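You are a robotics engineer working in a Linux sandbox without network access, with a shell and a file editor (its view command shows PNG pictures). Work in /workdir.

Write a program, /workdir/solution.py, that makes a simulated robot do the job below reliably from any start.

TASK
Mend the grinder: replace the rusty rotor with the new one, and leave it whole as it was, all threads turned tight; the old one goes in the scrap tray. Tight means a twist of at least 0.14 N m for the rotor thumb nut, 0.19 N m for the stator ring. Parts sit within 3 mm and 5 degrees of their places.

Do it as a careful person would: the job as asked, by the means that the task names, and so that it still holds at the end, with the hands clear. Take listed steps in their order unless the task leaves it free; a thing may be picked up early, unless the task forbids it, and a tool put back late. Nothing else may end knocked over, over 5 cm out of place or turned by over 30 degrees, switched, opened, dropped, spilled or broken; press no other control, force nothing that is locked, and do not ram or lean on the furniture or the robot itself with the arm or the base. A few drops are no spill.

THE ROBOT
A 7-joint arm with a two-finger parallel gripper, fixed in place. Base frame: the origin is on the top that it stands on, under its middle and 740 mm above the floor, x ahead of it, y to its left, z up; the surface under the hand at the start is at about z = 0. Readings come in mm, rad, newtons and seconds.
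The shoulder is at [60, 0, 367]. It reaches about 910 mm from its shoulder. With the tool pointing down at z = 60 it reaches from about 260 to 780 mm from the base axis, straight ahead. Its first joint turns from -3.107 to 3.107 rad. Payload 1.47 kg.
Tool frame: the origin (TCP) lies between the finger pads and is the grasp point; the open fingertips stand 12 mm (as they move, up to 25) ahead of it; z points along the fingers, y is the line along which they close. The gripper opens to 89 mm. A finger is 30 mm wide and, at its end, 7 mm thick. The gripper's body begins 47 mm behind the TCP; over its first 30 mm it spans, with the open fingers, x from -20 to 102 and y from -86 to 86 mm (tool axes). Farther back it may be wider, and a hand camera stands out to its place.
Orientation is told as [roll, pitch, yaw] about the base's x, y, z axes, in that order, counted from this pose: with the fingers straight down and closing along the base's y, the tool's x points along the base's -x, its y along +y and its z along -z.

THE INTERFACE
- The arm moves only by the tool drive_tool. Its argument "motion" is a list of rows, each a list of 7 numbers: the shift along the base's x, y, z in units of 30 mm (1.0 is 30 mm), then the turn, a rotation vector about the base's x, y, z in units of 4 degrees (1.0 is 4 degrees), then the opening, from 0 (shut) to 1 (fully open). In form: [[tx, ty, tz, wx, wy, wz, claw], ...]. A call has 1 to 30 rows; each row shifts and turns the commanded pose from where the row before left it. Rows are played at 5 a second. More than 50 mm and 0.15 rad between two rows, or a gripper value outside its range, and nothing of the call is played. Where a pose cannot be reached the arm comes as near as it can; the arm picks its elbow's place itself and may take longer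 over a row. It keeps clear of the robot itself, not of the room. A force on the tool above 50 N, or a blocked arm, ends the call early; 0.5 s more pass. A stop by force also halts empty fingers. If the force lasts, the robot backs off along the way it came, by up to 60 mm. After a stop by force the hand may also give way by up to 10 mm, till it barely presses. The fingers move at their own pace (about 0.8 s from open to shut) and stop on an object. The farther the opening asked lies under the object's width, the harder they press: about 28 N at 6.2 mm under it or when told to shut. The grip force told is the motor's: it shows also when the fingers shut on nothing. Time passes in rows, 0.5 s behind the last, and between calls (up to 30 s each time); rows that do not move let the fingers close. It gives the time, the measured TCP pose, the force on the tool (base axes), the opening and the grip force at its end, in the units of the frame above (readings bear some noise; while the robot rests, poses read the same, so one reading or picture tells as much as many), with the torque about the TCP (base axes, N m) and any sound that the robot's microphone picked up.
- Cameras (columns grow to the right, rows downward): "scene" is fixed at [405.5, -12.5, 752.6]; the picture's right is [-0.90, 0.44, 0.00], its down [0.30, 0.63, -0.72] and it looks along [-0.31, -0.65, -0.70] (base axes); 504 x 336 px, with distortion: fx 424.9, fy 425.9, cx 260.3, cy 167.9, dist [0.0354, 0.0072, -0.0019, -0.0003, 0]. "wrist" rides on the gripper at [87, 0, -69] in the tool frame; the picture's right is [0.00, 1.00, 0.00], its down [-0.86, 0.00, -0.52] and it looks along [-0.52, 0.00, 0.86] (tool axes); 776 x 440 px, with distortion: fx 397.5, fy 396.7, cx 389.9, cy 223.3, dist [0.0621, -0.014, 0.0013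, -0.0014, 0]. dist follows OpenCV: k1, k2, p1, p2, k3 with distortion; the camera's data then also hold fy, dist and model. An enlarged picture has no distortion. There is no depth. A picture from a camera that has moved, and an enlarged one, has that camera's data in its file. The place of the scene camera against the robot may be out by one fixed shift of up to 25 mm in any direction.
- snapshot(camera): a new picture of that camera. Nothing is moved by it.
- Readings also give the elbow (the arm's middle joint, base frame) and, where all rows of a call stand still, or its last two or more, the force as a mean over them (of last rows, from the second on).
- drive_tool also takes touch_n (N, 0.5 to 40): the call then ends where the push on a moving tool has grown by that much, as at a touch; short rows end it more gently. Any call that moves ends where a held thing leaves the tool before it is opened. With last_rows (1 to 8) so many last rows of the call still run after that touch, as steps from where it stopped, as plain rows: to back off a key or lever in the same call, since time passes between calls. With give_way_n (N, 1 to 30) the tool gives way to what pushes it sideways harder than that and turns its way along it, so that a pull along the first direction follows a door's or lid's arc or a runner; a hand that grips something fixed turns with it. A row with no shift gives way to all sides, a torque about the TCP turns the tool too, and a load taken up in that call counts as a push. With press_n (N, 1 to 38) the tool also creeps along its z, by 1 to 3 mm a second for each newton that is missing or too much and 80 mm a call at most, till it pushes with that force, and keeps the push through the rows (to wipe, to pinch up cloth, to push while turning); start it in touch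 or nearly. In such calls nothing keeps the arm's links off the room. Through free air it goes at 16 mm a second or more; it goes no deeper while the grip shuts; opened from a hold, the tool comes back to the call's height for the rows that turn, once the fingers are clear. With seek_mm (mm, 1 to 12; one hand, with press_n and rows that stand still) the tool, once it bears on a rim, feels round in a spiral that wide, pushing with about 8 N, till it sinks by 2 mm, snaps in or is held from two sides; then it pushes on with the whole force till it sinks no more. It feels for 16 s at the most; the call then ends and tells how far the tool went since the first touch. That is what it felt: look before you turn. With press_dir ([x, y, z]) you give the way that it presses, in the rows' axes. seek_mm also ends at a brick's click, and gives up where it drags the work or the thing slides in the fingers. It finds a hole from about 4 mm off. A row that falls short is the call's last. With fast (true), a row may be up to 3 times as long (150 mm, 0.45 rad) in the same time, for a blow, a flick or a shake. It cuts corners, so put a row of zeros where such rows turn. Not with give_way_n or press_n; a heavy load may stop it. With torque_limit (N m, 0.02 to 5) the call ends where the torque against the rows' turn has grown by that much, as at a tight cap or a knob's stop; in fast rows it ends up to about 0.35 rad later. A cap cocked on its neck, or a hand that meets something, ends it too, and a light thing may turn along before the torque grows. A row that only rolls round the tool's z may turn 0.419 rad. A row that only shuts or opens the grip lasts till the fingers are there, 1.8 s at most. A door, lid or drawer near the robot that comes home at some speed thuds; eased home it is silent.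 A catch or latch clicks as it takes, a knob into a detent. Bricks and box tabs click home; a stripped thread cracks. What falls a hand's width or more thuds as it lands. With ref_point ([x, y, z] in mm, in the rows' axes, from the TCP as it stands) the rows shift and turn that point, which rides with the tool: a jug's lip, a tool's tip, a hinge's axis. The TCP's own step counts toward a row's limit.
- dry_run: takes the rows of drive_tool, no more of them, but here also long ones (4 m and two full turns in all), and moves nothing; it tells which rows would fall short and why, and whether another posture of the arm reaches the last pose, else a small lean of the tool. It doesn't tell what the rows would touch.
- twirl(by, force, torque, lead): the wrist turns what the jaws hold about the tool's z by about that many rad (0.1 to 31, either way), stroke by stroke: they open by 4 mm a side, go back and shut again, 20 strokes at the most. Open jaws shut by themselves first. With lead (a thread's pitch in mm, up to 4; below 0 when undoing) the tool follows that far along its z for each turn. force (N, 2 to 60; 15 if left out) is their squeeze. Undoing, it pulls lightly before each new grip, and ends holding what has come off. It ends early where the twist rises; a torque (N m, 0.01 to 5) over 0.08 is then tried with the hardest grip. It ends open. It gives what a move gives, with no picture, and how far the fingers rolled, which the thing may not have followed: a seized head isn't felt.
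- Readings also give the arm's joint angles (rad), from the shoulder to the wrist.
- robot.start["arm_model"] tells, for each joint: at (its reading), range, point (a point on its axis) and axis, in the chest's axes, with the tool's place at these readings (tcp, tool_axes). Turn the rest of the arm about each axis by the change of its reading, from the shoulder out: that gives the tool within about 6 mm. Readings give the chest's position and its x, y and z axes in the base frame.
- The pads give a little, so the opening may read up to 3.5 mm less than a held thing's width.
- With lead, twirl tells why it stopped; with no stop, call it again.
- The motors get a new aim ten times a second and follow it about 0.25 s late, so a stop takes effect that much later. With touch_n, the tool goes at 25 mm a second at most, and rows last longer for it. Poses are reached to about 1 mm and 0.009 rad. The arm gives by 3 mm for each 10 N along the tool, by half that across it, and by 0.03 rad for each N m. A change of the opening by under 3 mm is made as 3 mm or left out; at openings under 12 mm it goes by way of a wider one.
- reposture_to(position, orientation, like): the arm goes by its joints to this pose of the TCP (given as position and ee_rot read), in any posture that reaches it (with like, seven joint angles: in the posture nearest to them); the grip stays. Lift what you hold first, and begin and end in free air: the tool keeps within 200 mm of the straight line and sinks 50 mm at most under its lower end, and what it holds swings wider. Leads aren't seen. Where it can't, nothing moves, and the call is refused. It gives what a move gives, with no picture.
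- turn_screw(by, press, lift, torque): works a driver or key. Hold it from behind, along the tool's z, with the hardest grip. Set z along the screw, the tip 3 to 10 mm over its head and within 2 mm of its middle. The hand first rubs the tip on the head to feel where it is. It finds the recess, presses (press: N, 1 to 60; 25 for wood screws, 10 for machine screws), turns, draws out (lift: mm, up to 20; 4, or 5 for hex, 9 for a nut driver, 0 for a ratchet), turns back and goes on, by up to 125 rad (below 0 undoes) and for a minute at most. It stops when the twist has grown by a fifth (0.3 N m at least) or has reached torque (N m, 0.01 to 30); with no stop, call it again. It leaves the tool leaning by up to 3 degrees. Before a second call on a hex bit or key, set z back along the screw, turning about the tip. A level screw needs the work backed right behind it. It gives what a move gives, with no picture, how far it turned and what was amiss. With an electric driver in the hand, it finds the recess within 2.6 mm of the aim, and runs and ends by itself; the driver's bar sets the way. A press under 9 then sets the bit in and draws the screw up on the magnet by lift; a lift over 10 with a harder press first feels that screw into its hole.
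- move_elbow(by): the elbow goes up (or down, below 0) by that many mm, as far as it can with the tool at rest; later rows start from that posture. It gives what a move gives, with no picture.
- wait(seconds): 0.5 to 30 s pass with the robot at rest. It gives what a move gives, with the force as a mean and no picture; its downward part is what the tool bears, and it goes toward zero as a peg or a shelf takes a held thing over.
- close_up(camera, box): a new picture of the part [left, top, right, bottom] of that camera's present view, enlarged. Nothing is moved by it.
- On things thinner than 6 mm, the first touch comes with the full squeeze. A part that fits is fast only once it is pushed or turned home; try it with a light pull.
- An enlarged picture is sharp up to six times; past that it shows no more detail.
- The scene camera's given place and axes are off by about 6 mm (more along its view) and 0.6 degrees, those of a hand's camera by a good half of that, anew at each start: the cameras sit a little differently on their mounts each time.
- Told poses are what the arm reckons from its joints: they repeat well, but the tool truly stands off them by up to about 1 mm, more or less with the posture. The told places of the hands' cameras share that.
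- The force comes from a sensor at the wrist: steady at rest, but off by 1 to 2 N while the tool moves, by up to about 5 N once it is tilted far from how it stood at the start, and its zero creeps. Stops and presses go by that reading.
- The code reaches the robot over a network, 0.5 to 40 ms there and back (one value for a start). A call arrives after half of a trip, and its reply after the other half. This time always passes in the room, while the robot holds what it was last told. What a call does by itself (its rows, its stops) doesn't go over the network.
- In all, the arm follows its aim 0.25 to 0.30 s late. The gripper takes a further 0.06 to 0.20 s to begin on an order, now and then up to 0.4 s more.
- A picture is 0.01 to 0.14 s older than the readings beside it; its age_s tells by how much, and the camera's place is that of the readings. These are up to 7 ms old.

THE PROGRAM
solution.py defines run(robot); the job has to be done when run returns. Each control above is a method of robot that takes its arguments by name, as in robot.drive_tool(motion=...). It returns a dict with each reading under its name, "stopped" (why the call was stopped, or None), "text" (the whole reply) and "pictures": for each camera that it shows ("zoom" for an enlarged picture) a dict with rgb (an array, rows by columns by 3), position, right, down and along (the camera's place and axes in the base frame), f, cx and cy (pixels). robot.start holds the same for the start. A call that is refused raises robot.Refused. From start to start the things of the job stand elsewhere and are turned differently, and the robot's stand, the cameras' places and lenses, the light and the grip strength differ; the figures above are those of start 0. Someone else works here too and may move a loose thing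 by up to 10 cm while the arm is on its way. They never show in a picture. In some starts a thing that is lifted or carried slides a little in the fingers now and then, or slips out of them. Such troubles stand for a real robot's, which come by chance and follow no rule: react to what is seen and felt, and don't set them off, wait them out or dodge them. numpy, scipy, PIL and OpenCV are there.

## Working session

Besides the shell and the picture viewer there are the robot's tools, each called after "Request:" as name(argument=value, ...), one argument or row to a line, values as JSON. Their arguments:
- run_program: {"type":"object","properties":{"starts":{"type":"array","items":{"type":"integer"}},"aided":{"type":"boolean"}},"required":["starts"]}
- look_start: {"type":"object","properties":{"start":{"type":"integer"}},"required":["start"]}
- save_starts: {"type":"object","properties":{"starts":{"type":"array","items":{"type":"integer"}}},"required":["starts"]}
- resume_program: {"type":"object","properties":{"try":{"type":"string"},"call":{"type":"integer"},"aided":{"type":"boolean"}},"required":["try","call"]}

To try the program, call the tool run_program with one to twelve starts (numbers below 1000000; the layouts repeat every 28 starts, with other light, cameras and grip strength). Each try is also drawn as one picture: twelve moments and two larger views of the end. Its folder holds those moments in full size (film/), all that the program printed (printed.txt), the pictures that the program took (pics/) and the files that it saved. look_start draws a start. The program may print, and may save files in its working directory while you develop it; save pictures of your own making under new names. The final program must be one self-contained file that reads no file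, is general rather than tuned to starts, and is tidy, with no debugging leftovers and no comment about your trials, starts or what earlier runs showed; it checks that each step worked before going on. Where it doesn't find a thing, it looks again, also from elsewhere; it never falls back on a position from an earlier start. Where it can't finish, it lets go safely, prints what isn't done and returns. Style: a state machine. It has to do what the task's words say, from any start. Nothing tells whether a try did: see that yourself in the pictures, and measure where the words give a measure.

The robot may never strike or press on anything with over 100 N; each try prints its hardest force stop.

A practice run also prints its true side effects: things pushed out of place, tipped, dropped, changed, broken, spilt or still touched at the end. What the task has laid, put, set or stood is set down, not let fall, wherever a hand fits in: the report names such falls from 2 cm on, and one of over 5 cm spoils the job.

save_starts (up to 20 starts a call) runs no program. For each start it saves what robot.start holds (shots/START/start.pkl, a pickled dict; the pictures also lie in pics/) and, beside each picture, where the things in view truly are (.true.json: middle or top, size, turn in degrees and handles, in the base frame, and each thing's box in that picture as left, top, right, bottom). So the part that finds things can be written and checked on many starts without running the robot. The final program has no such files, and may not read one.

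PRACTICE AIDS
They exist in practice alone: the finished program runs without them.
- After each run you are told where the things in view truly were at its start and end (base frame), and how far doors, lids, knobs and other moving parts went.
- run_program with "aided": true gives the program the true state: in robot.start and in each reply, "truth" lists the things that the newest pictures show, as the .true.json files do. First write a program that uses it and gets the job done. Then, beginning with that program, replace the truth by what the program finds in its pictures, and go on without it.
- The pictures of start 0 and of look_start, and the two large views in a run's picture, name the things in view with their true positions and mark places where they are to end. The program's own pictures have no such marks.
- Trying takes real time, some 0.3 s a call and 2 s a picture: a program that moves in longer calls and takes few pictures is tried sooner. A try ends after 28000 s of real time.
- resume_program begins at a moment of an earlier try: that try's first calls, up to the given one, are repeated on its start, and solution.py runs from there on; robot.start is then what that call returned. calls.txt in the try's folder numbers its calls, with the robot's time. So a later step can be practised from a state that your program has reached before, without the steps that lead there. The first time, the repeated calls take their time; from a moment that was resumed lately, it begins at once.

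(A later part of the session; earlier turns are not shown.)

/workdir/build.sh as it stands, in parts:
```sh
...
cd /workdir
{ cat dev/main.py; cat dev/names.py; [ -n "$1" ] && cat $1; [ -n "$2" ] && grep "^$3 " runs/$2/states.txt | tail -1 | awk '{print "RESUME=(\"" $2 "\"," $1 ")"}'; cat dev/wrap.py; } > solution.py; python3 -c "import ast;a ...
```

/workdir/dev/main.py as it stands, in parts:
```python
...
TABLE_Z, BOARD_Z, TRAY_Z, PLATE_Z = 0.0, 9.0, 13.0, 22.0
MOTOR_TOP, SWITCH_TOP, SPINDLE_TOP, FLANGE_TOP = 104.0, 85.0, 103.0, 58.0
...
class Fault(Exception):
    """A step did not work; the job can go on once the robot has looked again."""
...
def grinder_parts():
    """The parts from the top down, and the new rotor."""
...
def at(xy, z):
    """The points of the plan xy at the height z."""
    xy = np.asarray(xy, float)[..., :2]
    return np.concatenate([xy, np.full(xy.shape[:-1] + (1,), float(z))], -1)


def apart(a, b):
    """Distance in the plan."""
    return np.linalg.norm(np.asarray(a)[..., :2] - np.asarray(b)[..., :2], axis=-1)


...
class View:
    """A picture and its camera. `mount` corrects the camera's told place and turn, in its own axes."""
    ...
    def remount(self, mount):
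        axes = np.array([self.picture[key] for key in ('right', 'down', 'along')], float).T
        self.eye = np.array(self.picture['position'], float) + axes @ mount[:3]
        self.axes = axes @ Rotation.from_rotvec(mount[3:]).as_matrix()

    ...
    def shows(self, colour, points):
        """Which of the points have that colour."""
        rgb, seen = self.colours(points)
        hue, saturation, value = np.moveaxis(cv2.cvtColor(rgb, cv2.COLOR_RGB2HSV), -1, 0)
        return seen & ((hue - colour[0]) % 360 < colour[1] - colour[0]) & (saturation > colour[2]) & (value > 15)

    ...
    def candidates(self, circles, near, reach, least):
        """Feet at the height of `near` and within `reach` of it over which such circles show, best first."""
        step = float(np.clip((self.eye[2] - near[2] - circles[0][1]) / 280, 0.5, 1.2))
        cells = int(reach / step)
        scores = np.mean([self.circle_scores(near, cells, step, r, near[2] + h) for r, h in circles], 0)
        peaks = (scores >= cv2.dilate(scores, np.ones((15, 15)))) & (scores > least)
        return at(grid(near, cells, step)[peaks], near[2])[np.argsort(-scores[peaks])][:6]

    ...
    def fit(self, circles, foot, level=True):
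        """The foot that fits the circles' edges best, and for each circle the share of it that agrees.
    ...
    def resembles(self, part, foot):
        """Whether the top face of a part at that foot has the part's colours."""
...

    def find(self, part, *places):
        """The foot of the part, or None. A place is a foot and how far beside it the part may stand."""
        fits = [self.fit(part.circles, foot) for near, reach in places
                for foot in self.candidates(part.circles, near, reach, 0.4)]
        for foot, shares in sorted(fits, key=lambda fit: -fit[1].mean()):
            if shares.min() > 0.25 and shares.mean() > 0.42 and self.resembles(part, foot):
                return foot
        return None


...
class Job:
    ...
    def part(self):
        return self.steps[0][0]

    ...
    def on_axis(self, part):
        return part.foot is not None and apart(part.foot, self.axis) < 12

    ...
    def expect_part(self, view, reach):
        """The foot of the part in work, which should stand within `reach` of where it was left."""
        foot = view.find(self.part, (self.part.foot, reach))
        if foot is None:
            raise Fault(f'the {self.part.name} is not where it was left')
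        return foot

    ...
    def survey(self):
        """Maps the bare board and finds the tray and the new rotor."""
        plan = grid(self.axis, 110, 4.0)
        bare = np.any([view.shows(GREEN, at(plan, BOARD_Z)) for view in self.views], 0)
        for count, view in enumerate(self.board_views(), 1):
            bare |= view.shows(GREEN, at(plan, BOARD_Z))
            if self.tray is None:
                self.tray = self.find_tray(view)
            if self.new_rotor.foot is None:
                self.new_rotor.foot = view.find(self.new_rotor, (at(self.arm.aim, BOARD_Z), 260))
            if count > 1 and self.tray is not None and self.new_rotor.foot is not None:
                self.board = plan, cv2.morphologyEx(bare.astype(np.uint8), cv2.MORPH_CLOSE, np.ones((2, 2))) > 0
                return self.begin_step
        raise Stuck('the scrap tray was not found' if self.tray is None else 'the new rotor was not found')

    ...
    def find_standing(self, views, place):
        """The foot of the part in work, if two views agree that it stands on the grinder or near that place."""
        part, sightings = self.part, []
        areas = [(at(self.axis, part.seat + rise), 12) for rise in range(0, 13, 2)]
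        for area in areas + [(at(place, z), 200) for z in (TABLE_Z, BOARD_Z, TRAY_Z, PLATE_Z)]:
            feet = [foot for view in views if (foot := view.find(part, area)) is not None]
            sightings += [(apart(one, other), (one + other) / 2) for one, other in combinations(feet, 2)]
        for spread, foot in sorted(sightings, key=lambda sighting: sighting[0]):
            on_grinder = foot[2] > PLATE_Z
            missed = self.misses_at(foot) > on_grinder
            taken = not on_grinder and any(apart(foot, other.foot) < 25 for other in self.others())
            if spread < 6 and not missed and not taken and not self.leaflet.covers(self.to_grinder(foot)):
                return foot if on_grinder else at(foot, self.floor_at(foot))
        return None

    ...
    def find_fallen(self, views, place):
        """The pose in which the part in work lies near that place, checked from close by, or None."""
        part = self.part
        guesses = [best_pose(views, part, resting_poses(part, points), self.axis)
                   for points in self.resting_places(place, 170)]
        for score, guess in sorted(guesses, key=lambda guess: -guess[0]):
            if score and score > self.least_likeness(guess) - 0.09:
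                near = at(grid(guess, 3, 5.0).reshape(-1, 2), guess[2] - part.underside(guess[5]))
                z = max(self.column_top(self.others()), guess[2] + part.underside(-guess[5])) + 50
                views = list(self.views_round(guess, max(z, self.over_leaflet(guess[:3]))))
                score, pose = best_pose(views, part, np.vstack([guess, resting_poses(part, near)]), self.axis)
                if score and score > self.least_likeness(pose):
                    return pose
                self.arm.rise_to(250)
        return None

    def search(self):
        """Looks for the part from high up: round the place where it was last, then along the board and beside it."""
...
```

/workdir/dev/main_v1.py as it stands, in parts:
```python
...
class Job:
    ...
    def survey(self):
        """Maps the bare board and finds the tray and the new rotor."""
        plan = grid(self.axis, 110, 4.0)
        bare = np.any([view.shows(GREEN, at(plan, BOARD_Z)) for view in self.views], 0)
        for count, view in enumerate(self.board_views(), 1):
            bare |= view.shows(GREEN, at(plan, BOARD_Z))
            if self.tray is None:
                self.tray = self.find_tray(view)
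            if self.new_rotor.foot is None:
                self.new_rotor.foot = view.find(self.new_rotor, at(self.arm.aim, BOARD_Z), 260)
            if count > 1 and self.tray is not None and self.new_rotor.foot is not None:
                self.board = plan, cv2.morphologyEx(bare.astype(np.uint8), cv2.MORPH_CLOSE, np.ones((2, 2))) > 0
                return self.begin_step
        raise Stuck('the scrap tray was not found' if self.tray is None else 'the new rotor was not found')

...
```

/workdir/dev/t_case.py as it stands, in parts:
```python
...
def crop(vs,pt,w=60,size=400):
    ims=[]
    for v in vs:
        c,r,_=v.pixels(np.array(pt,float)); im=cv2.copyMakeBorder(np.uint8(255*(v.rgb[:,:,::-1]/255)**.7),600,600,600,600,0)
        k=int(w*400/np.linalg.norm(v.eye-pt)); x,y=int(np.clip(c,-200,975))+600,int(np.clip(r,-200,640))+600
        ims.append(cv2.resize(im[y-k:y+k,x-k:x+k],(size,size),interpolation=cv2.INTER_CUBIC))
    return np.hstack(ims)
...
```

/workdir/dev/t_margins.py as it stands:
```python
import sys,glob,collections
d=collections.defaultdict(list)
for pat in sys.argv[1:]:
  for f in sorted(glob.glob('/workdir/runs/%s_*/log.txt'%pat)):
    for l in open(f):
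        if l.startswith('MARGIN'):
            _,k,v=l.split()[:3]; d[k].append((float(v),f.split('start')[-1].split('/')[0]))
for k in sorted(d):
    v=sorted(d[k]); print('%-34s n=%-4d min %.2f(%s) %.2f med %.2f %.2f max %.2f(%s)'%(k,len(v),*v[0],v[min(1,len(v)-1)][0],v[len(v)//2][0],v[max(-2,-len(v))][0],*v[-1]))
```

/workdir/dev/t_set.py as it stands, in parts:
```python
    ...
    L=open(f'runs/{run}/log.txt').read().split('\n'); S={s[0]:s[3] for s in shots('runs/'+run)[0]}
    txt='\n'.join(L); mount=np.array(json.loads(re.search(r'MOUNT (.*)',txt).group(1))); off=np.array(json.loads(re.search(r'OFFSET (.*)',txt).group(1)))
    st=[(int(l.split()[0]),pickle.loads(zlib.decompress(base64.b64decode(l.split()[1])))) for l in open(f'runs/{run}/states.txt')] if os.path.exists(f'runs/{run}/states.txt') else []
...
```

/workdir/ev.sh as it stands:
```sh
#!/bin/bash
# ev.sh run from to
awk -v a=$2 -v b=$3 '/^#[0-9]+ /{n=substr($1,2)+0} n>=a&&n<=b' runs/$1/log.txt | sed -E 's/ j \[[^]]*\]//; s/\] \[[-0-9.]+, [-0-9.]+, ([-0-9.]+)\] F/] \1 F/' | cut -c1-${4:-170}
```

Request:
run_program(
  starts=[616,617,618,619,620,621,622,623,624,625,626,627],
  aided=true,
)

```text
start 616: the program ran to its end; ended at 540 s after 347 calls; force stops 0; side effects: none; picture: runs/061_start616/film.png
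truly, at the start (base frame, mm): new rotor middle [171.0, -402.0, 21.0], turned -9.0 degrees; grinder hopper middle [230.0, -525.0, 134.0], turned 90.0 degrees; hopper lid middle [230.0, -525.0, 165.0], turned 90.0 degrees; stator ring middle [230.0, -525.0, 89.0], turned 90.0 degrees; scrap top [205.0, -795.0, 13.0], turned 90.0 degrees; grinder leaflet middle [-176.0, -641.0, 133.0], turned 107.0 degrees
truly, at the end (base frame, mm): grinder hopper middle [230.0, -525.0, 134.0], turned 97.0 degrees; hopper lid middle [230.0, -526.0, 165.0], turned 90.0 degrees; stator ring middle [231.0, -525.0, 89.0], turned 160.0 degrees; rusty rotor middle [205.0, -782.0, 25.0], turned 88.0 degrees; scrap top [206.0, -795.0, 13.0], turned 90.0 degrees; colloid grinder middle [174.0, -532.0, 56.0], turned 90.0 degrees; grinder kit board middle [185.0, -525.0, 5.0], turned 90.0 degrees; scrap tray middle [206.0, -795.0, 22.0], turned 90.0 degrees
The grinder is whole and tight with its new rotor; the rusty one lies in the scrap tray.
t 540 stator ring#93:the stator ring did not come down on the boar

start 617: the program ran to its end; ended at 503 s after 336 calls; force stops 0; side effects: none; picture: runs/061_start617/film.png
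truly, at the start (base frame, mm): new rotor middle [328.0, -419.0, 21.0], turned 126.0 degrees; grinder hopper middle [330.0, -525.0, 134.0], turned 90.0 degrees; hopper lid middle [330.0, -525.0, 165.0], turned 90.0 degrees; stator ring middle [330.0, -525.0, 89.0], turned 90.0 degrees; scrap top [305.0, -795.0, 13.0], turned 90.0 degrees; grinder leaflet middle [5.0, -473.0, 133.0], turned 95.0 degrees
truly, at the end (base frame, mm): grinder hopper middle [330.0, -524.0, 134.0], turned 90.0 degrees; hopper lid middle [330.0, -524.0, 165.0], turned 90.0 degrees; stator ring middle [330.0, -525.0, 89.0], turned 164.0 degrees; rusty rotor middle [302.0, -778.0, 25.0], turned 79.0 degrees; scrap top [305.0, -795.0, 13.0], turned 90.0 degrees; colloid grinder middle [273.0, -532.0, 56.0], turned 90.0 degrees; grinder kit board middle [285.0, -525.0, 5.0], turned 90.0 degrees; grinder leaflet middle [5.0, -473.0, 133.0], turned 95.0 degrees; scrap tray middle [305.0, -795.0, 22.0], turned 90.0 degrees
The grinder is whole and tight with its new rotor; the rusty one lies in the scrap tray.
t 503

start 618: the program ran to its end; ended at 570 s after 384 calls; force stops 0; side effects: none; picture: runs/061_start618/film.png
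truly, at the start (base frame, mm): new rotor middle [210.0, -365.0, 21.0], turned -55.0 degrees; grinder hopper middle [280.0, -475.0, 134.0], turned 90.0 degrees; hopper lid middle [280.0, -475.0, 165.0], turned 90.0 degrees; stator ring middle [280.0, -475.0, 89.0], turned 90.0 degrees; scrap top [255.0, -745.0, 13.0], turned 90.0 degrees; colloid grinder middle [223.0, -482.0, 56.0], turned 90.0 degrees; grinder leaflet middle [-133.0, -553.0, 133.0], turned 94.0 degrees; grinder kit board middle [235.0, -475.0, 5.0], turned 90.0 degrees
truly, at the end (base frame, mm): grinder hopper middle [281.0, -475.0, 134.0], turned 95.0 degrees; hopper lid middle [281.0, -476.0, 165.0], turned 90.0 degrees; stator ring middle [280.0, -475.0, 89.0], turned 161.0 degrees; rusty rotor middle [252.0, -729.0, 25.0], turned 82.0 degrees; scrap top [255.0, -745.0, 13.0], turned 90.0 degrees; colloid grinder middle [223.0, -482.0, 56.0], turned 90.0 degrees; grinder kit board middle [235.0, -475.0, 5.0], turned 90.0 degrees; scrap tray middle [255.0, -745.0, 22.0], turned 90.0 degrees
The grinder is whole and tight with its new rotor; the rusty one lies in the scrap tray.
t 570 stator ring#93:the stator ring did not come down on the boar; stator ring#269:the fingers missed the stator ring; hopper#335:stopped in row 5: the held thing left the too

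start 619: the program ran to its end; ended at 722 s after 460 calls; force stops 0; side effects: none; picture: runs/061_start619/film.png
truly, at the start (base frame, mm): new rotor middle [299.0, -293.0, 21.0], turned 146.0 degrees; grinder hopper middle [330.0, -525.0, 134.0], turned 90.0 degrees; hopper lid middle [330.0, -525.0, 165.0], turned 90.0 degrees; stator ring middle [330.0, -525.0, 89.0], turned 90.0 degrees; scrap top [305.0, -795.0, 13.0], turned 90.0 degrees; grinder leaflet middle [-22.0, -505.0, 133.0], turned 86.0 degrees; colloid grinder middle [273.0, -532.0, 56.0], turned 90.0 degrees; grinder kit board middle [285.0, -525.0, 5.0], turned 90.0 degrees
truly, at the end (base frame, mm): grinder hopper middle [329.0, -525.0, 134.0], turned 90.0 degrees; hopper lid middle [329.0, -525.0, 165.0], turned 90.0 degrees; stator ring middle [330.0, -525.0, 89.0], turned 167.0 degrees; rusty rotor middle [300.0, -788.0, 25.0], turned 77.0 degrees; scrap top [305.0, -795.0, 13.0], turned 90.0 degrees; colloid grinder middle [273.0, -532.0, 56.0], turned 90.0 degrees; grinder kit board middle [285.0, -525.0, 5.0], turned 90.0 degrees; scrap tray middle [305.0, -795.0, 22.0], turned 90.0 degrees; grinder leaflet middle [-22.0, -505.0, 133.0], turned 86.0 degrees
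The grinder is whole and tight with its new rotor; the rusty one lies in the scrap tray.
t 722 thumb nut#148:stopped in row 6: the held thing left the too; thumb nut#230:the thumb nut is upside down and slides over ; thumb nut#304:stopped in row 15: the held thing left the to

start 620: the program ran to its end; ended at 568 s after 376 calls; force stops 0; side effects: none; picture: runs/061_start620/film.png
truly, at the start (base frame, mm): new rotor middle [593.0, -464.0, 21.0], turned -130.0 degrees; grinder hopper middle [325.0, -480.0, 134.0], turned 0.0 degrees; hopper lid middle [325.0, -480.0, 165.0], turned 0.0 degrees; stator ring middle [325.0, -480.0, 89.0], turned 0.0 degrees; scrap top [55.0, -455.0, 13.0], turned 0.0 degrees; scrap tray middle [55.0, -455.0, 22.0], turned 0.0 degrees; colloid grinder middle [318.0, -423.0, 56.0], turned 0.0 degrees
truly, at the end (base frame, mm): grinder hopper middle [326.0, -480.0, 134.0], turned 0.0 degrees; hopper lid middle [326.0, -481.0, 165.0], turned 0.0 degrees; stator ring middle [325.0, -480.0, 89.0], turned 76.0 degrees; rusty rotor middle [56.0, -454.0, 25.0], turned -29.0 degrees; scrap top [55.0, -455.0, 13.0], turned 0.0 degrees; colloid grinder middle [318.0, -423.0, 56.0], turned 0.0 degrees; grinder kit board middle [325.0, -435.0, 5.0], turned 0.0 degrees; scrap tray middle [55.0, -455.0, 22.0], turned 0.0 degrees; grinder leaflet middle [345.0, -124.0, 133.0], turned 10.0 degrees
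The grinder is whole and tight with its new rotor; the rusty one lies in the scrap tray.
t 568 stator ring#90:the stator ring did not come down on the boar

start 621: the program ran to its end; ended at 576 s after 384 calls; force stops 0; side effects: none; picture: runs/061_start621/film.png
truly, at the start (base frame, mm): new rotor middle [428.0, -298.0, 21.0], turned -22.0 degrees; grinder hopper middle [380.0, -425.0, 134.0], turned 90.0 degrees; hopper lid middle [380.0, -425.0, 165.0], turned 90.0 degrees; stator ring middle [380.0, -425.0, 89.0], turned 90.0 degrees; scrap top [355.0, -695.0, 13.0], turned 90.0 degrees; colloid grinder middle [323.0, -432.0, 56.0], turned 90.0 degrees
truly, at the end (base frame, mm): grinder hopper middle [380.0, -425.0, 134.0], turned 90.0 degrees; hopper lid middle [380.0, -425.0, 165.0], turned 90.0 degrees; stator ring middle [380.0, -425.0, 89.0], turned 148.0 degrees; rusty rotor middle [349.0, -680.0, 25.0], turned 164.0 degrees; scrap top [355.0, -695.0, 13.0], turned 90.0 degrees; colloid grinder middle [323.0, -432.0, 56.0], turned 90.0 degrees; grinder kit board middle [335.0, -425.0, 5.0], turned 90.0 degrees; scrap tray middle [355.0, -695.0, 22.0], turned 90.0 degrees; grinder leaflet middle [25.0, -451.0, 133.0], turned 75.0 degrees
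The grinder is whole and tight with its new rotor; the rusty one lies in the scrap tray.
t 576 stator ring#88:stopped in row 13: the held thing left the to; rusty rotor#194:stopped in row 11: the held thing left the to

start 622: the program ran to its end; ended at 559 s after 368 calls; force stops 0; side effects: none; picture: runs/061_start622/film.png
truly, at the start (base frame, mm): new rotor middle [368.0, -281.0, 21.0], turned 92.0 degrees; grinder hopper middle [330.0, -525.0, 134.0], turned 90.0 degrees; hopper lid middle [330.0, -525.0, 165.0], turned 90.0 degrees; stator ring middle [330.0, -525.0, 89.0], turned 90.0 degrees; scrap top [305.0, -795.0, 13.0], turned 90.0 degrees
truly, at the end (base frame, mm): grinder hopper middle [330.0, -526.0, 134.0], turned 90.0 degrees; hopper lid middle [329.0, -526.0, 165.0], turned 88.0 degrees; stator ring middle [330.0, -525.0, 89.0], turned 157.0 degrees; rusty rotor middle [297.0, -782.0, 25.0], turned 79.0 degrees; scrap top [305.0, -795.0, 13.0], turned 90.0 degrees; colloid grinder middle [273.0, -532.0, 56.0], turned 90.0 degrees; grinder kit board middle [285.0, -525.0, 5.0], turned 90.0 degrees; scrap tray middle [305.0, -795.0, 22.0], turned 90.0 degrees; grinder leaflet middle [-40.0, -478.0, 133.0], turned 107.0 degrees
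The grinder is whole and tight with its new rotor; the rusty one lies in the scrap tray.
t 559 hopper lid#321:the fingers missed the hopper lid

start 623: the program ran to its end; ended at 541 s after 358 calls; force stops 0; side effects: none; picture: runs/061_start623/film.png
truly, at the start (base frame, mm): new rotor middle [193.0, -355.0, 21.0], turned 124.0 degrees; grinder hopper middle [230.0, -525.0, 134.0], turned 90.0 degrees; hopper lid middle [230.0, -525.0, 165.0], turned 90.0 degrees; stator ring middle [230.0, -525.0, 89.0], turned 90.0 degrees; scrap top [205.0, -795.0, 13.0], turned 90.0 degrees
truly, at the end (base frame, mm): grinder hopper middle [230.0, -525.0, 134.0], turned 92.0 degrees; hopper lid middle [229.0, -525.0, 165.0], turned 90.0 degrees; stator ring middle [230.0, -525.0, 89.0], turned 167.0 degrees; rusty rotor middle [204.0, -783.0, 25.0], turned 88.0 degrees; scrap top [205.0, -795.0, 13.0], turned 90.0 degrees; colloid grinder middle [173.0, -532.0, 56.0], turned 90.0 degrees; grinder kit board middle [185.0, -525.0, 5.0], turned 90.0 degrees; scrap tray middle [205.0, -795.0, 22.0], turned 90.0 degrees; grinder leaflet middle [-104.0, -598.0, 133.0], turned 91.0 degrees
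The grinder is whole and tight with its new rotor; the rusty one lies in the scrap tray.
t 541 hopper#311:stopped in row 5: the held thing left the too

start 624: the program ran to its end; ended at 549 s after 360 calls; force stops 0; side effects: none; picture: runs/061_start624/film.png
truly, at the start (base frame, mm): new rotor middle [707.0, -82.0, 21.0], turned 113.0 degrees; grinder hopper middle [569.0, -110.0, 134.0], turned 45.0 degrees; hopper lid middle [569.0, -110.0, 165.0], turned 45.0 degrees; stator ring middle [569.0, -110.0, 89.0], turned 45.0 degrees; scrap top [361.0, -283.0, 13.0], turned 45.0 degrees; grinder leaflet middle [352.0, 197.0, 133.0], turned 28.0 degrees
truly, at the end (base frame, mm): grinder hopper middle [569.0, -109.0, 134.0], turned 45.0 degrees; hopper lid middle [569.0, -109.0, 165.0], turned 45.0 degrees; stator ring middle [569.0, -110.0, 89.0], turned 111.0 degrees; rusty rotor middle [360.0, -283.0, 25.0], turned 11.0 degrees; scrap top [361.0, -283.0, 13.0], turned 45.0 degrees; colloid grinder middle [524.0, -74.0, 56.0], turned 45.0 degrees; grinder kit board middle [537.0, -78.0, 5.0], turned 45.0 degrees; scrap tray middle [361.0, -283.0, 22.0], turned 45.0 degrees; grinder leaflet middle [352.0, 197.0, 133.0], turned 28.0 degrees
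The grinder is whole and tight with its new rotor; the rusty one lies in the scrap tray.
t 549 hopper lid#328:stopped in row 6: the held thing left the too

start 625: the program ran to its end; ended at 519 s after 335 calls; force stops 0; side effects: none; picture: runs/061_start625/film.png
truly, at the start (base frame, mm): new rotor middle [483.0, -432.0, 21.0], turned -15.0 degrees; grinder hopper middle [375.0, -530.0, 134.0], turned 0.0 degrees; hopper lid middle [375.0, -530.0, 165.0], turned 0.0 degrees; stator ring middle [375.0, -530.0, 89.0], turned 0.0 degrees; scrap top [105.0, -505.0, 13.0], turned 0.0 degrees; colloid grinder middle [368.0, -473.0, 56.0], turned 0.0 degrees; grinder kit board middle [375.0, -485.0, 5.0], turned 0.0 degrees; scrap tray middle [105.0, -505.0, 22.0], turned 0.0 degrees; grinder leaflet middle [405.0, -168.0, 133.0], turned -10.0 degrees
truly, at the end (base frame, mm): grinder hopper middle [375.0, -530.0, 134.0], turned 3.0 degrees; hopper lid middle [376.0, -531.0, 165.0], turned 0.0 degrees; stator ring middle [375.0, -530.0, 89.0], turned 69.0 degrees; rusty rotor middle [106.0, -504.0, 25.0], turned -25.0 degrees; scrap top [105.0, -505.0, 13.0], turned 0.0 degrees; colloid grinder middle [368.0, -473.0, 56.0], turned 0.0 degrees; grinder kit board middle [375.0, -485.0, 5.0], turned 0.0 degrees; scrap tray middle [105.0, -505.0, 22.0], turned 0.0 degrees; grinder leaflet middle [405.0, -168.0, 133.0], turned -10.0 degrees
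The grinder is whole and tight with its new rotor; the rusty one lies in the scrap tray.
t 520

start 626: the program ran to its end; ended at 512 s after 333 calls; force stops 0; side effects: none; picture: runs/061_start626/film.png
truly, at the start (base frame, mm): new rotor middle [276.0, -260.0, 21.0], turned -59.0 degrees; grinder hopper middle [330.0, -475.0, 134.0], turned 90.0 degrees; hopper lid middle [330.0, -475.0, 165.0], turned 90.0 degrees; stator ring middle [330.0, -475.0, 89.0], turned 90.0 degrees; scrap top [305.0, -745.0, 13.0], turned 90.0 degrees; colloid grinder middle [273.0, -482.0, 56.0], turned 90.0 degrees
truly, at the end (base frame, mm): grinder hopper middle [331.0, -475.0, 134.0], turned 89.0 degrees; hopper lid middle [331.0, -476.0, 165.0], turned 90.0 degrees; stator ring middle [330.0, -475.0, 89.0], turned 157.0 degrees; rusty rotor middle [299.0, -727.0, 25.0], turned 79.0 degrees; scrap top [305.0, -745.0, 13.0], turned 90.0 degrees; colloid grinder middle [273.0, -482.0, 56.0], turned 90.0 degrees; grinder kit board middle [285.0, -475.0, 5.0], turned 90.0 degrees; scrap tray middle [305.0, -745.0, 22.0], turned 90.0 degrees; grinder leaflet middle [-26.0, -578.0, 133.0], turned 75.0 degrees
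The grinder is whole and tight with its new rotor; the rusty one lies in the scrap tray.
t 512

start 627: the program ran to its end; ended at 531 s after 340 calls; force stops 0; side effects: none; picture: runs/061_start627/film.png
truly, at the start (base frame, mm): new rotor middle [270.0, -344.0, 21.0], turned -84.0 degrees; grinder hopper middle [180.0, -525.0, 134.0], turned 90.0 degrees; hopper lid middle [180.0, -525.0, 165.0], turned 90.0 degrees; stator ring middle [180.0, -525.0, 89.0], turned 90.0 degrees; scrap top [155.0, -795.0, 13.0], turned 90.0 degrees; grinder leaflet middle [-153.0, -505.0, 133.0], turned 98.0 degrees; colloid grinder middle [123.0, -532.0, 56.0], turned 90.0 degrees
truly, at the end (base frame, mm): grinder hopper middle [181.0, -525.0, 134.0], turned 90.0 degrees; hopper lid middle [181.0, -525.0, 165.0], turned 90.0 degrees; stator ring middle [180.0, -525.0, 89.0], turned 159.0 degrees; rusty rotor middle [153.0, -784.0, 25.0], turned 82.0 degrees; scrap top [155.0, -795.0, 13.0], turned 90.0 degrees; colloid grinder middle [123.0, -532.0, 56.0], turned 90.0 degrees; grinder kit board middle [135.0, -525.0, 5.0], turned 90.0 degrees; grinder leaflet middle [-153.0, -505.0, 133.0], turned 98.0 degrees; scrap tray middle [155.0, -795.0, 22.0], turned 90.0 degrees
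The grinder is whole and tight with its new rotor; the rusty one lies in the scrap tray.
t 531
```

```bash
cd /workdir && python3 dev/t_margins.py 061 | sed -E 's/ +/ /g'; for s in 616 618; do ./ev.sh 061_start$s 90 97 150 | grep -vE "settle|hue|sat:|val:|hold_"; done; ./ev.sh 061_start620 89 91 150 | grep -E "floor|parking|^#"
```

```text
cal_error n=12 min 0.09(618) 0.09 med 0.10 0.11 max 0.12(624)
cal_views n=12 min 5.00(616) 5.00 med 5.00 5.00 max 5.00(627)
colour:rusty_rotor n=25 min 0.93(619) 0.93 med 1.00 1.00 max 1.00(627)
colour:thumb_nut n=51 min 1.00(616) 1.00 med 1.00 1.00 max 1.00(627)
floor:may_lower:green n=53 min 0.00(620) 1.00 med 1.00 1.00 max 1.00(627)
floor:may_lower:red n=12 min 1.00(616) 1.00 med 1.00 1.00 max 1.00(627)
floor:place_of:red n=12 min 1.00(616) 1.00 med 1.00 1.00 max 1.00(627)
floor_visible n=77 min 0.00(620) 15.00 med 30.00 30.00 max 30.00(627)
hold_seen:hopper n=50 min 1.00(616) 1.00 med 1.00 1.00 max 1.00(627)
hold_seen:hopper_lid n=51 min 1.00(616) 1.00 med 1.00 1.00 max 1.00(627)
hold_seen:new_rotor n=26 min 1.00(616) 1.00 med 1.00 1.00 max 1.00(627)
hold_seen:rusty_rotor n=13 min 1.00(616) 1.00 med 1.00 1.00 max 1.00(627)
hold_seen:stator_ring n=53 min 1.00(616) 1.00 med 1.00 1.00 max 1.00(627)
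hold_seen:thumb_nut n=52 min 1.00(616) 1.00 med 1.00 1.00 max 1.00(627)
hold_x n=245 min -1.59(618) -1.46 med -0.01 2.79 max 11.14(620)
hold_z n=245 min -2.54(619) -2.17 med 0.05 9.68 max 10.65(620)
hue:green n=52 min 144.11(623) 144.54 med 157.08 163.33 max 163.43(619)
hue:red n=24 min 0.17(619) 0.44 med 1.28 2.37 max 2.40(616)
hue:rusty_rotor n=25 min 17.75(618) 17.75 med 18.53 21.07 max 21.13(616)
hue:thumb_nut n=51 min 34.74(623) 34.92 med 38.56 45.26 max 45.39(619)
knob n=52 min 0.21(626) 0.21 med 0.23 0.26 max 0.27(625)
lower:install:hopper n=12 min -0.38(621) -0.17 med 0.35 7.84 max 7.87(617)
lower:install:hopper_lid n=12 min -0.89(625) -0.60 med 0.25 0.35 max 0.71(620)
lower:install:new_rotor n=12 min -0.18(623) -0.08 med 0.65 22.01 max 22.19(618)
lower:install:stator_ring n=12 min -0.92(627) -0.78 med 0.03 0.39 max 0.98(624)
lower:install:thumb_nut n=13 min -0.46(625) -0.23 med 0.22 0.88 max 4.78(619)
lower:park:hopper n=12 min -0.96(618) -0.92 med 0.01 0.28 max 0.74(624)
lower:park:hopper_lid n=13 min -1.20(616) -0.44 med -0.07 0.29 max 0.54(626)
lower:park:new_rotor n=1 min 0.27(620) 0.27 med 0.27 0.27 max 0.27(620)
lower:park:stator_ring n=14 min -2.25(625) -0.95 med 0.07 6.13 max 9.59(616)
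lower:park:thumb_nut n=12 min -0.64(619) -0.56 med 0.40 0.86 max 3.47(624)
lower:scrap:rusty_rotor n=12 min -3.56(623) -3.40 med -0.71 0.32 max 1.26(624)
not_rust n=26 min 0.00(616) 0.00 med 0.00 0.00 max 0.00(627)
park_room n=57 min 15.00(616) 15.00 med 25.75 65.90 max 72.00(616)
sat:green n=52 min 0.26(623) 0.27 med 0.33 0.35 max 0.36(621)
sat:red n=24 min 0.65(617) 0.65 med 0.69 0.72 max 0.73(623)
sat:rusty_rotor n=25 min 0.46(621) 0.46 med 0.50 0.56 max 0.56(624)
sat:thumb_nut n=51 min 0.50(619) 0.50 med 0.58 0.64 max 0.66(624)
score:hopper n=50 min 0.83(618) 0.83 med 0.88 0.93 max 0.93(624)
score:hopper_lid n=52 min 0.94(618) 0.95 med 0.97 0.98 max 0.98(616)
score:new_rotor n=26 min 0.49(616) 0.52 med 0.93 0.98 max 0.98(617)
score:rusty_rotor n=25 min 0.48(626) 0.49 med 0.73 0.83 max 0.84(627)
score:stator_ring n=51 min 0.86(619) 0.86 med 0.95 0.98 max 0.98(621)
score:thumb_nut n=51 min 0.68(624) 0.70 med 0.86 0.97 max 0.97(619)
seated n=62 min 0.01(622) 0.04 med 0.47 162.67 max 278.17(620)
share_mean:hopper n=50 min 0.72(626) 0.76 med 0.99 1.00 max 1.00(626)
share_mean:hopper_lid n=52 min 0.99(617) 0.99 med 1.00 1.00 max 1.00(627)
share_mean:new_rotor n=26 min 0.69(627) 0.71 med 0.99 1.00 max 1.00(625)
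share_mean:rusty_rotor n=25 min 0.48(617) 0.48 med 0.85 0.98 max 0.99(623)
share_mean:stator_ring n=51 min 0.73(625) 0.76 med 0.90 0.98 max 0.98(624)
share_mean:thumb_nut n=51 min 0.65(619) 0.71 med 0.84 1.00 max 1.00(623)
share_min:hopper n=50 min 0.68(626) 0.72 med 0.99 1.00 max 1.00(626)
share_min:hopper_lid n=52 min 0.99(617) 0.99 med 1.00 1.00 max 1.00(627)
share_min:new_rotor n=26 min 0.42(627) 0.49 med 0.97 1.00 max 1.00(625)
share_min:rusty_rotor n=25 min 0.31(617) 0.33 med 0.69 0.96 max 0.99(623)
share_min:stator_ring n=51 min 0.64(625) 0.67 med 0.85 0.96 max 0.96(624)
share_min:thumb_nut n=51 min 0.42(616) 0.44 med 0.75 1.00 max 1.00(623)
thread_run:stator_ring n=12 min -0.24(620) -0.24 med -0.20 -0.17 max -0.17(626)
thread_run:thumb_nut n=12 min -0.25(620) -0.24 med -0.19 -0.15 max 0.11(618)
tighten_stopped n=24 min 1.00(616) 1.00 med 1.00 1.00 max 1.00(627)
tighten_turn:stator_ring n=12 min 0.00(619) 0.01 med 0.19 0.22 max 0.24(622)
tighten_turn:thumb_nut n=12 min 0.02(619) 0.03 med 0.09 0.19 max 0.23(616)
tray_first_look n=12 min 1.00(616) 1.00 med 1.00 1.00 max 1.00(627)
tray_side n=24 min 110.19(617) 110.76 med 113.45 115.02 max 115.30(623)
val:green n=52 min 71.84(626) 72.75 med 85.78 112.83 max 123.14(616)
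val:red n=24 min 88.85(624) 97.54 med 131.52 158.35 max 179.46(616)
width_off:hopper n=88 min -2.10(616) -1.60 med -0.30 0.10 max 0.10(617)
width_off:hopper_lid n=89 min -0.50(624) -0.50 med -0.20 0.20 max 0.20(617)
width_off:new_rotor n=51 min -1.10(627) -0.60 med 0.10 0.50 max 0.50(624)
width_off:rusty_rotor n=38 min -0.70(627) -0.70 med 0.40 0.50 max 0.50(626)
width_off:stator_ring n=346 min -1.10(616) -1.10 med 0.50 1.10 max 1.10(618)
width_off:thumb_nut n=577 min -0.40(617) -0.40 med 0.20 0.60 max 0.60(626)
#90 dr9 t124 [230.6, -525.4, 156.0] -2.402 F [-0.2, -0.1, -3.6] Tz -0.01 w 57.6 28 E 584 
      ~ stator ring [231.0, -525.0, 146.0] tilt 0 yaw 156.0 rel [0.4, 0.4, -10.0]
MARGIN width_off:stator_ring 0.600
== park [stator ring]
   . parking_spot (0.00) -> ([270.32, -372.8, 9.0], 0.74, 0.00) 
MARGIN park_room 43.604
#91 dr14 t127 [270.2, -372.6, 77.6] -2.398 F [0.2, -0.1, -3.4] Tz 0.0 w 57.6 28 E 606 
      ~ stator ring [271.0, -373.0, 67.0] tilt 0 yaw 156.0 rel [0.8, -0.4, -10.6]
#92 snapshot wrist 
   . measure ((24.75, 60), (24.90, 48.30), (29, 41.50), (29, 21.40), (28, 15)) [270.2, -372.6, 37.6] -> [270.61, -371.98, 36.99] 
   . check_hold -> . [0.72, -0.0, 40.61]
   . floor_shows . (120, 180, 0.20) [270.32, -372.8, 9.0] [27.0, 31.0] -> True 
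MARGIN floor:may_lower:green 1.000
MARGIN floor_visible 29.000
#93 dr4 t130 [270.5, -372.4, 59.2] -2.4 F [0.2, -0.2, -2.5] Tz 0.0 w 57.6 27 E 595 stopped in row 4: touch
      ~ stator ring [271.0, -373.0, 39.0] tilt 0 yaw 155.0 rel [0.5, -0.6, -20.2]
MARGIN width_off:stator_ring 0.600
   . lower 49.61 -> 9.59 
MARGIN lower:park:stator_ring 9.594
== after_fault [stator ring] the stator ring did not come down on the board
== recover [stator ring]
MARGIN width_off:stator_ring 0.600
#94 dr2 t130 [270.3, -372.8, 67.1] -2.4 F [-0.3, 0.4, -3.6] Tz -0.01 w 57.6 28 E 600 
      ~ stator ring [271.0, -373.0, 47.0] tilt 0 yaw 155.0 rel [0.7, -0.2, -20.1]
MARGIN width_off:stator_ring 0.600
== park [stator ring]
   . parking_spot (0.00) -> ([270.32, -324.8, 9.0], 0.70, 0.00) 
MARGIN park_room 72.000
#95 dr7 t133 [269.9, -325.2, 77.7] -2.438 F [0.1, 0.1, -3.7] Tz 0.0 w 57.6 27 E 621 
      ~ stator ring [270.0, -326.0, 58.0] tilt 0 yaw 153.0 rel [0.1, -0.8, -19.7]
#96 snapshot wrist 
   . measure ((24.75, 60), (24.90, 48.30), (29, 41.50), (29, 21.40), (28, 15)) [270.44, -324.85, 37.09] -> [270.0, -325.13, 27.42] 
   . check_hold -> . [0.22, -0.0, 50.28]
   . floor_shows . (120, 180, 0.20) [270.32, -324.8, 9.0] [27.0, 31.0] -> True 
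MARGIN floor:may_lower:green 1.000
MARGIN floor_visible 28.000
#97 dr2 t134 [269.5, -325.7, 66.7] -2.438 F [-0.1, 0.0, -3.6] Tz -0.01 w 57.6 28 E 615 
      ~ stator ring [270.0, -326.0, 47.0] tilt 0 yaw 153.0 rel [0.5, -0.3, -19.7]
#90 dr13 t122 [321.0, -355.1, 76.5] -2.18 F [0.0, -0.1, -4.0] Tz 0.01 w 56.0 28 E 613 
      ~ stator ring [322.0, -354.0, 63.0] tilt 0 yaw 160.0 rel [1.0, 1.1, -13.5]
#91 snapshot wrist 
   . measure ((24.75, 60), (24.90, 48.30), (29, 41.50), (29, 21.40), (28, 15)) [320.97, -355.08, 36.5] -> [321.77, -353.84, 33.33] 
   . check_hold -> . [1.47, -0.0, 43.17]
   . floor_shows . (120, 180, 0.20) [320.13, -354.74, 9.0] [27.0, 31.0] -> True 
MARGIN floor:may_lower:green 1.000
MARGIN floor_visible 27.000
#92 dr3 t124 [320.7, -355.3, 60.2] -2.18 F [-0.2, 0.0, -3.8] Tz 0.01 w 56.0 27 E 604 
      ~ stator ring [322.0, -355.0, 41.0] tilt 0 yaw 160.0 rel [1.3, 0.3, -19.2]
#93 dr10 t125 [320.6, -355.2, 58.3] -2.18 F [-0.1, 0.5, -3.0] Tz 0.01 w 56.0 27 E 604 stopped in row 4: touch
      ~ stator ring [322.0, -355.0, 39.0] tilt 0 yaw 160.0 rel [1.4, 0.2, -19.3]
MARGIN width_off:stator_ring -1.000
   . lower 52.17 -> 6.13 
MARGIN lower:park:stator_ring 6.131
== after_fault [stator ring] the stator ring did not come down on the board
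== recover [stator ring]
MARGIN width_off:stator_ring -1.000
#94 dr2 t126 [320.2, -354.7, 65.8] -2.18 F [0.1, 0.0, -3.8] Tz 0.0 w 56.0 28 E 608 
      ~ stator ring [321.0, -354.0, 47.0] tilt 0 yaw 160.0 rel [0.8, 0.7, -18.8]
MARGIN width_off:stator_ring -1.000
== park [stator ring]
   . parking_spot (0.00) -> ([304.13, -306.74, 9.0], 1.00, 0.00) 
MARGIN park_room 60.000
#95 dr7 t128 [303.7, -308.0, 80.6] -2.138 F [0.0, 0.1, -3.9] Tz 0.01 w 56.0 28 E 630 
      ~ stator ring [305.0, -307.0, 61.0] tilt 0 yaw 163.0 rel [1.3, 1.0, -19.6]
#96 snapshot wrist 
   . measure ((24.75, 60), (24.90, 48.30), (29, 41.50), (29, 21.40), (28, 15)) [304.52, -306.88, 37.43] -> [304.45, -307.36, 30.24] 
   . check_hold -> . [1.05, 0.0, 50.35]
   . floor_shows . (120, 180, 0.20) [304.13, -306.74, 9.0] [27.0, 31.0] -> True 
MARGIN floor:may_lower:green 1.000
MARGIN floor_visible 27.000
#97 dr3 t129 [303.5, -308.4, 67.3] -2.138 F [0.0, 0.2, -3.8] Tz 0.01 w 56.0 28 E 624 
      ~ stator ring [304.0, -308.0, 48.0] tilt 0 yaw 162.0 rel [0.5, 0.4, -19.3]
#89 dr15 t130 [156.7, -377.6, 78.6] -3.058 F [-0.3, -2.1, 2.9] Tz 0.03 w 48.4 27 E 627 
#90 snapshot wrist 
   . floor_shows . (120, 180, 0.20) [157.01, -375.98, 9.0] [27.0, 31.0] -> False 
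MARGIN floor:may_lower:green 0.000
MARGIN floor_visible 0.000
#91 dr1 t131 [156.9, -375.7, 77.0] -3.058 F [0.01, -0.49, 0.7] Tz 0.0 w 77.2 0 E 626 
```

```bash
cd /workdir && python3 - <<'E'
import glob,re
rows=[]
for f in sorted(glob.glob('runs/061_*/log.txt')):
    n=0;st='';cur={}
    for l in open(f):
        m=re.match(r'#(\d+) ',l)
        if m:n=int(m[1])
        if l.startswith('=='): st=l.split()[1]
        if l.startswith('MARGIN') and 'rotor' in l and re.search('share_m|score',l):
            k,v=l.split()[1:3]; cur[k.split(':')[0]]=float(v)
            if k.startswith('score'): rows.append((k[6:],st,f.split('/')[1][-3:],n,cur['share_min'],cur['share_mean'],cur['score']))
for key in sorted({r[:2] for r in rows}):
    rs=[r for r in rows if r[:2]==key]
    print(key,' '.join('%s#%d:%.2f/%.2f/%.2f'%r[2:] for r in sorted(rs,key=lambda r:min(r[5],r[6]))[:5]))
E
python3 - <<'E'
import re,glob,os
def pic(run,n):
    # n-th call -> index among snapshots
    k=0
    for l in open(f'/workdir/runs/{run}/log.txt'):
        m=re.match(r'#(\d+) snapshot',l)
        if m:
            k+=1
            if int(m[1])==n: break
    return sorted(p for p in glob.glob(f'/workdir/runs/{run}/pics/*.png') if not os.path.basename(p).startswith('000'))[k-1]
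open('/workdir/dev/pic.py','w').write('''import re,glob,os,sys
def pic(run,n):
    k=0
    for l in open(f'/workdir/runs/{run}/log.txt'):
        m=re.match(r'#(\\d+) snapshot',l)
        if m:
            k+=1
            if int(m[1])==n: break
    return sorted(p for p in glob.glob(f'/workdir/runs/{run}/pics/*.png') if not os.path.basename(p).startswith('000'))[k-1]
if __name__=='__main__': print(*[pic(a.split('#')[0],int(a.split('#')[1])) for a in sys.argv[1:]])
''')
E
```

```text
('new_rotor', 'check_step') 616#204:0.49/0.74/0.49 622#193:0.51/0.71/0.52 620#234:0.57/0.77/0.53 627#199:0.42/0.69/0.53 626#192:0.67/0.83/0.54
('new_rotor', 'locate') 627#184:0.97/0.99/0.93 621#229:1.00/1.00/0.93 624#182:1.00/1.00/0.93 626#178:0.99/0.99/0.95 620#220:1.00/1.00/0.96
('rusty_rotor', 'check_step') 624#177:0.69/0.85/0.73 625#176:0.76/0.88/0.74 620#199:0.82/0.91/0.75 622#175:0.78/0.88/0.79 621#224:0.79/0.90/0.79
('rusty_rotor', 'locate') 617#164:0.31/0.48/0.50 626#161:0.33/0.48/0.48 618#169:0.33/0.49/0.54 623#164:0.44/0.59/0.49 619#185:0.44/0.56/0.51
```

```bash
cd /workdir && python3 - <<'E'
import sys; sys.path.insert(0,'dev')
from pic import pic
from PIL import Image
items=[('061_start617',164),('061_start626',161),('061_start618',169),('061_start616',204),('061_start622',193),('061_start627',199)]
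out=Image.new('RGB',(1200,800))
for i,(r,n) in enumerate(items):
    im=Image.open(pic(r,n)).convert('RGB'); w,h=im.size
    out.paste(im.crop((w//2-70,125,w//2+70,265)).resize((400,400),Image.BICUBIC),(i%3*400,i//3*400))
out.save('/tmp/m.png')
E
```

```text
(no output)
```

View /tmp/m.png

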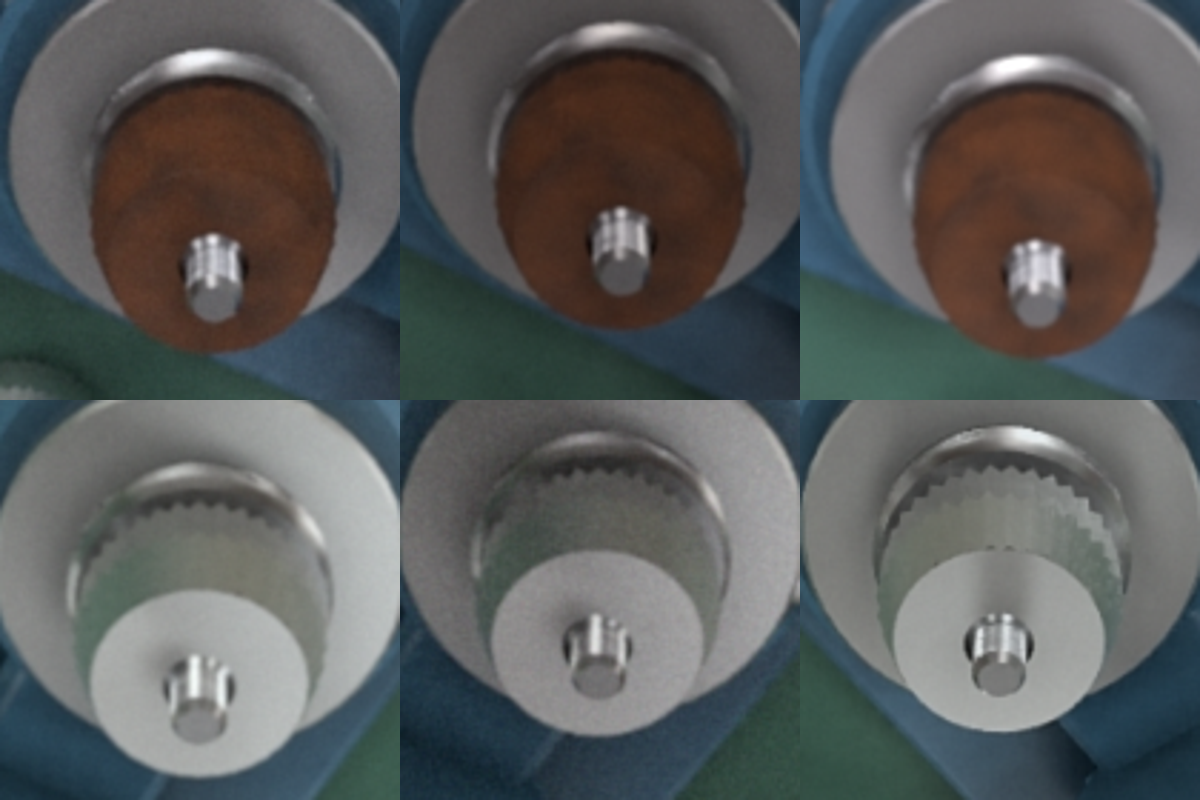

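```bash
cd /workdir && python3 - <<'E'
s=open('dev/main.py').read()
def rep(a,b):
    global s
    assert s.count(a)==1,(s.count(a),a)
    s=s.replace(a,b)
rep('''    def find(self, part, *places):
        """The foot of the part, or None. A place is a foot and how far beside it the part may stand."""
        fits = [self.fit(part.circles, foot) for near, reach in places
                for foot in self.candidates(part.circles, near, reach, 0.4)]
        for foot, shares in sorted(fits, key=lambda fit: -fit[1].mean()):
            if shares.min() > 0.25 and shares.mean() > 0.42 and self.resembles(part, foot):
''','''    def find(self, part, near, reach, least=0.42):
        """The foot of the part, if it stands within `reach` of `near` and at least that share of its edges shows."""
        fits = [self.fit(part.circles, foot) for foot in self.candidates(part.circles, near, reach, least - 0.02)]
        for foot, shares in sorted(fits, key=lambda fit: -fit[1].mean()):
            if shares.min() > 0.6 * least and shares.mean() > least and self.resembles(part, foot):
''')
rep('''        foot = view.find(self.part, (self.part.foot, reach))
        if foot is None:
            raise Fault(f'the {self.part.name} is not where it was left')
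''','''        part = self.part
        foot = view.find(part, part.foot, reach)
        if foot is None and self.on_axis(part) and part.seat + part.height < SPINDLE_TOP:
            foot = view.find(part, part.foot, 4, least=0.27)    # the spindle hides half of its bore
        if foot is None:
            raise Fault(f'the {part.name} is not where it was left')
''')
rep("view.find(self.new_rotor, (at(self.arm.aim, BOARD_Z), 260))","view.find(self.new_rotor, at(self.arm.aim, BOARD_Z), 260)")
rep("view.find(part, area)","view.find(part, *area)")
open('dev/main.py','w').write(s)
E
grep -n "\.find(" dev/main.py
cat > dev/t_faint.py <<'E'
import sys,json,glob,re; sys.path.insert(0,'/workdir/dev')
from main import *
from pic import pic
from PIL import Image
def load(run,n,blur=0,gain=1,noise=0):
    p=pic(run,n); d=json.load(open(p[:-4]+'.json')); rgb=np.array(Image.open(p).convert('RGB'),np.float32)
    if blur: rgb=cv2.GaussianBlur(rgb,(0,0),blur)
    d['rgb']=np.clip(rgb*gain+np.random.default_rng(0).normal(0,noise,rgb.shape),0,255)
    t=open(f'/workdir/runs/{run}/log.txt').read(); d['position']=np.array(d['position'])-eval(re.search('OFFSET (.*)',t)[1])
    return View(d,np.array(eval(re.search('MOUNT (.*)',t)[1])))
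P=grinder_parts()
for k,items in ((4,[(617,164),(626,161),(618,169),(623,164),(619,185)]),(5,[(616,204),(622,193),(627,199),(620,234)])):
  for s,n in items:
    run='061_start%d'%s; v=load(run,n); t=open(f'/workdir/runs/{run}/log.txt').read()
    f0=np.array(eval(re.search(r'#%d snapshot.*?expect_part \. \d+ -> (\[.*?\])'%n,t,re.S)[1])); out=[]
    for deg in ((0,1,0),(0.7,0.8,2),(1.0,0.6,2),(1.3,0.5,3)):
        v=load(run,n,*deg); a=v.find(P[k],f0+[1,-1,0],30); b=v.find(P[k],f0+[1,-1,0],4,0.27)
        out.append('/'.join('-' if f is None else '%.2f'%apart(f,f0) for f in (a,b)))
    print(P[k].name,s,out)
E
python3 dev/t_faint.py
python3 - <<'E'
import glob,cv2,numpy as np,os
rows={}
for d in glob.glob('/workdir/runs/*_start*'):
    s=d.split('start')[-1]
    ps=sorted(glob.glob(d+'/pics/*wrist.png'))[2:9]
    if len(ps)<7 or not os.path.exists(d+'/pics/000_scene.png'): continue
    v=[]
    for p in ps:
        hsv=cv2.cvtColor(cv2.GaussianBlur(cv2.imread(p),(0,0),1.5).astype(np.float32),cv2.COLOR_BGR2HSV)[::4,::4].reshape(-1,3)
        v.append(hsv[(hsv[:,0]>100)&(hsv[:,0]<185)&(hsv[:,1]>0.13)&(hsv[:,2]>30)])
    v=np.vstack(v); rows[s]=(np.percentile(v[:,1],10),*np.median(v,0))
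a=np.array(list(rows.values())); k=list(rows)
print(len(a),'starts'); 
for i,nm in enumerate(['sat10%','hue','sat','val']):
    o=np.argsort(a[:,i]); print(nm,[(k[j],round(float(a[j,i]),2)) for j in o[:4]],'...',[(k[j],round(float(a[j,i]),2)) for j in o[-2:]])
E
```

```text
861:        foot = view.find(part, part.foot, reach)
863:            foot = view.find(part, part.foot, 4, least=0.27)    # the spindle hides half of its bore
983:                self.new_rotor.foot = view.find(self.new_rotor, at(self.arm.aim, BOARD_Z), 260)
1044:            feet = [foot for view in views if (foot := view.find(part, *area)) is not None]
rusty rotor 617 ['0.03/0.03', '0.11/0.11', '0.09/0.09', '0.21/0.21']
rusty rotor 626 ['0.02/0.02', '0.05/0.05', '0.03/0.03', '-/0.27']
rusty rotor 618 ['0.01/0.01', '-/0.03', '-/0.36', '0.08/0.08']
rusty rotor 623 ['0.03/0.03', '0.08/0.08', '0.16/0.16', '-/0.30']
rusty rotor 619 ['0.03/0.03', '0.06/0.06', '0.06/0.06', '0.04/0.04']
new rotor 616 ['0.01/0.01', '0.01/0.01', '0.03/0.03', '0.09/0.09']
new rotor 622 ['0.01/0.01', '0.04/0.04', '0.10/0.10', '0.16/0.16']
new rotor 627 ['0.00/0.00', '0.06/0.06', '0.05/0.05', '0.15/0.15']
new rotor 620 ['0.01/0.01', '0.02/0.02', '0.04/0.04', '0.07/0.07']
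110 starts
sat10% [('239', 0.24), ('623', 0.24), ('306', 0.25), ('300', 0.25)] ... [('23', 0.33), ('108', 0.34)]
hue [('321', 143.64), ('111', 145.16), ('623', 145.38), ('239', 145.38)] ... [('302', 168.0), ('108', 173.14)]
sat [('623', 0.26), ('239', 0.26), ('300', 0.27), ('306', 0.28)] ... [('23', 0.36), ('108', 0.36)]
val [('24', 67.0), ('624', 77.0), ('251', 79.0), ('543', 81.0)] ... [('616', 119.0), ('226', 122.0)]
```

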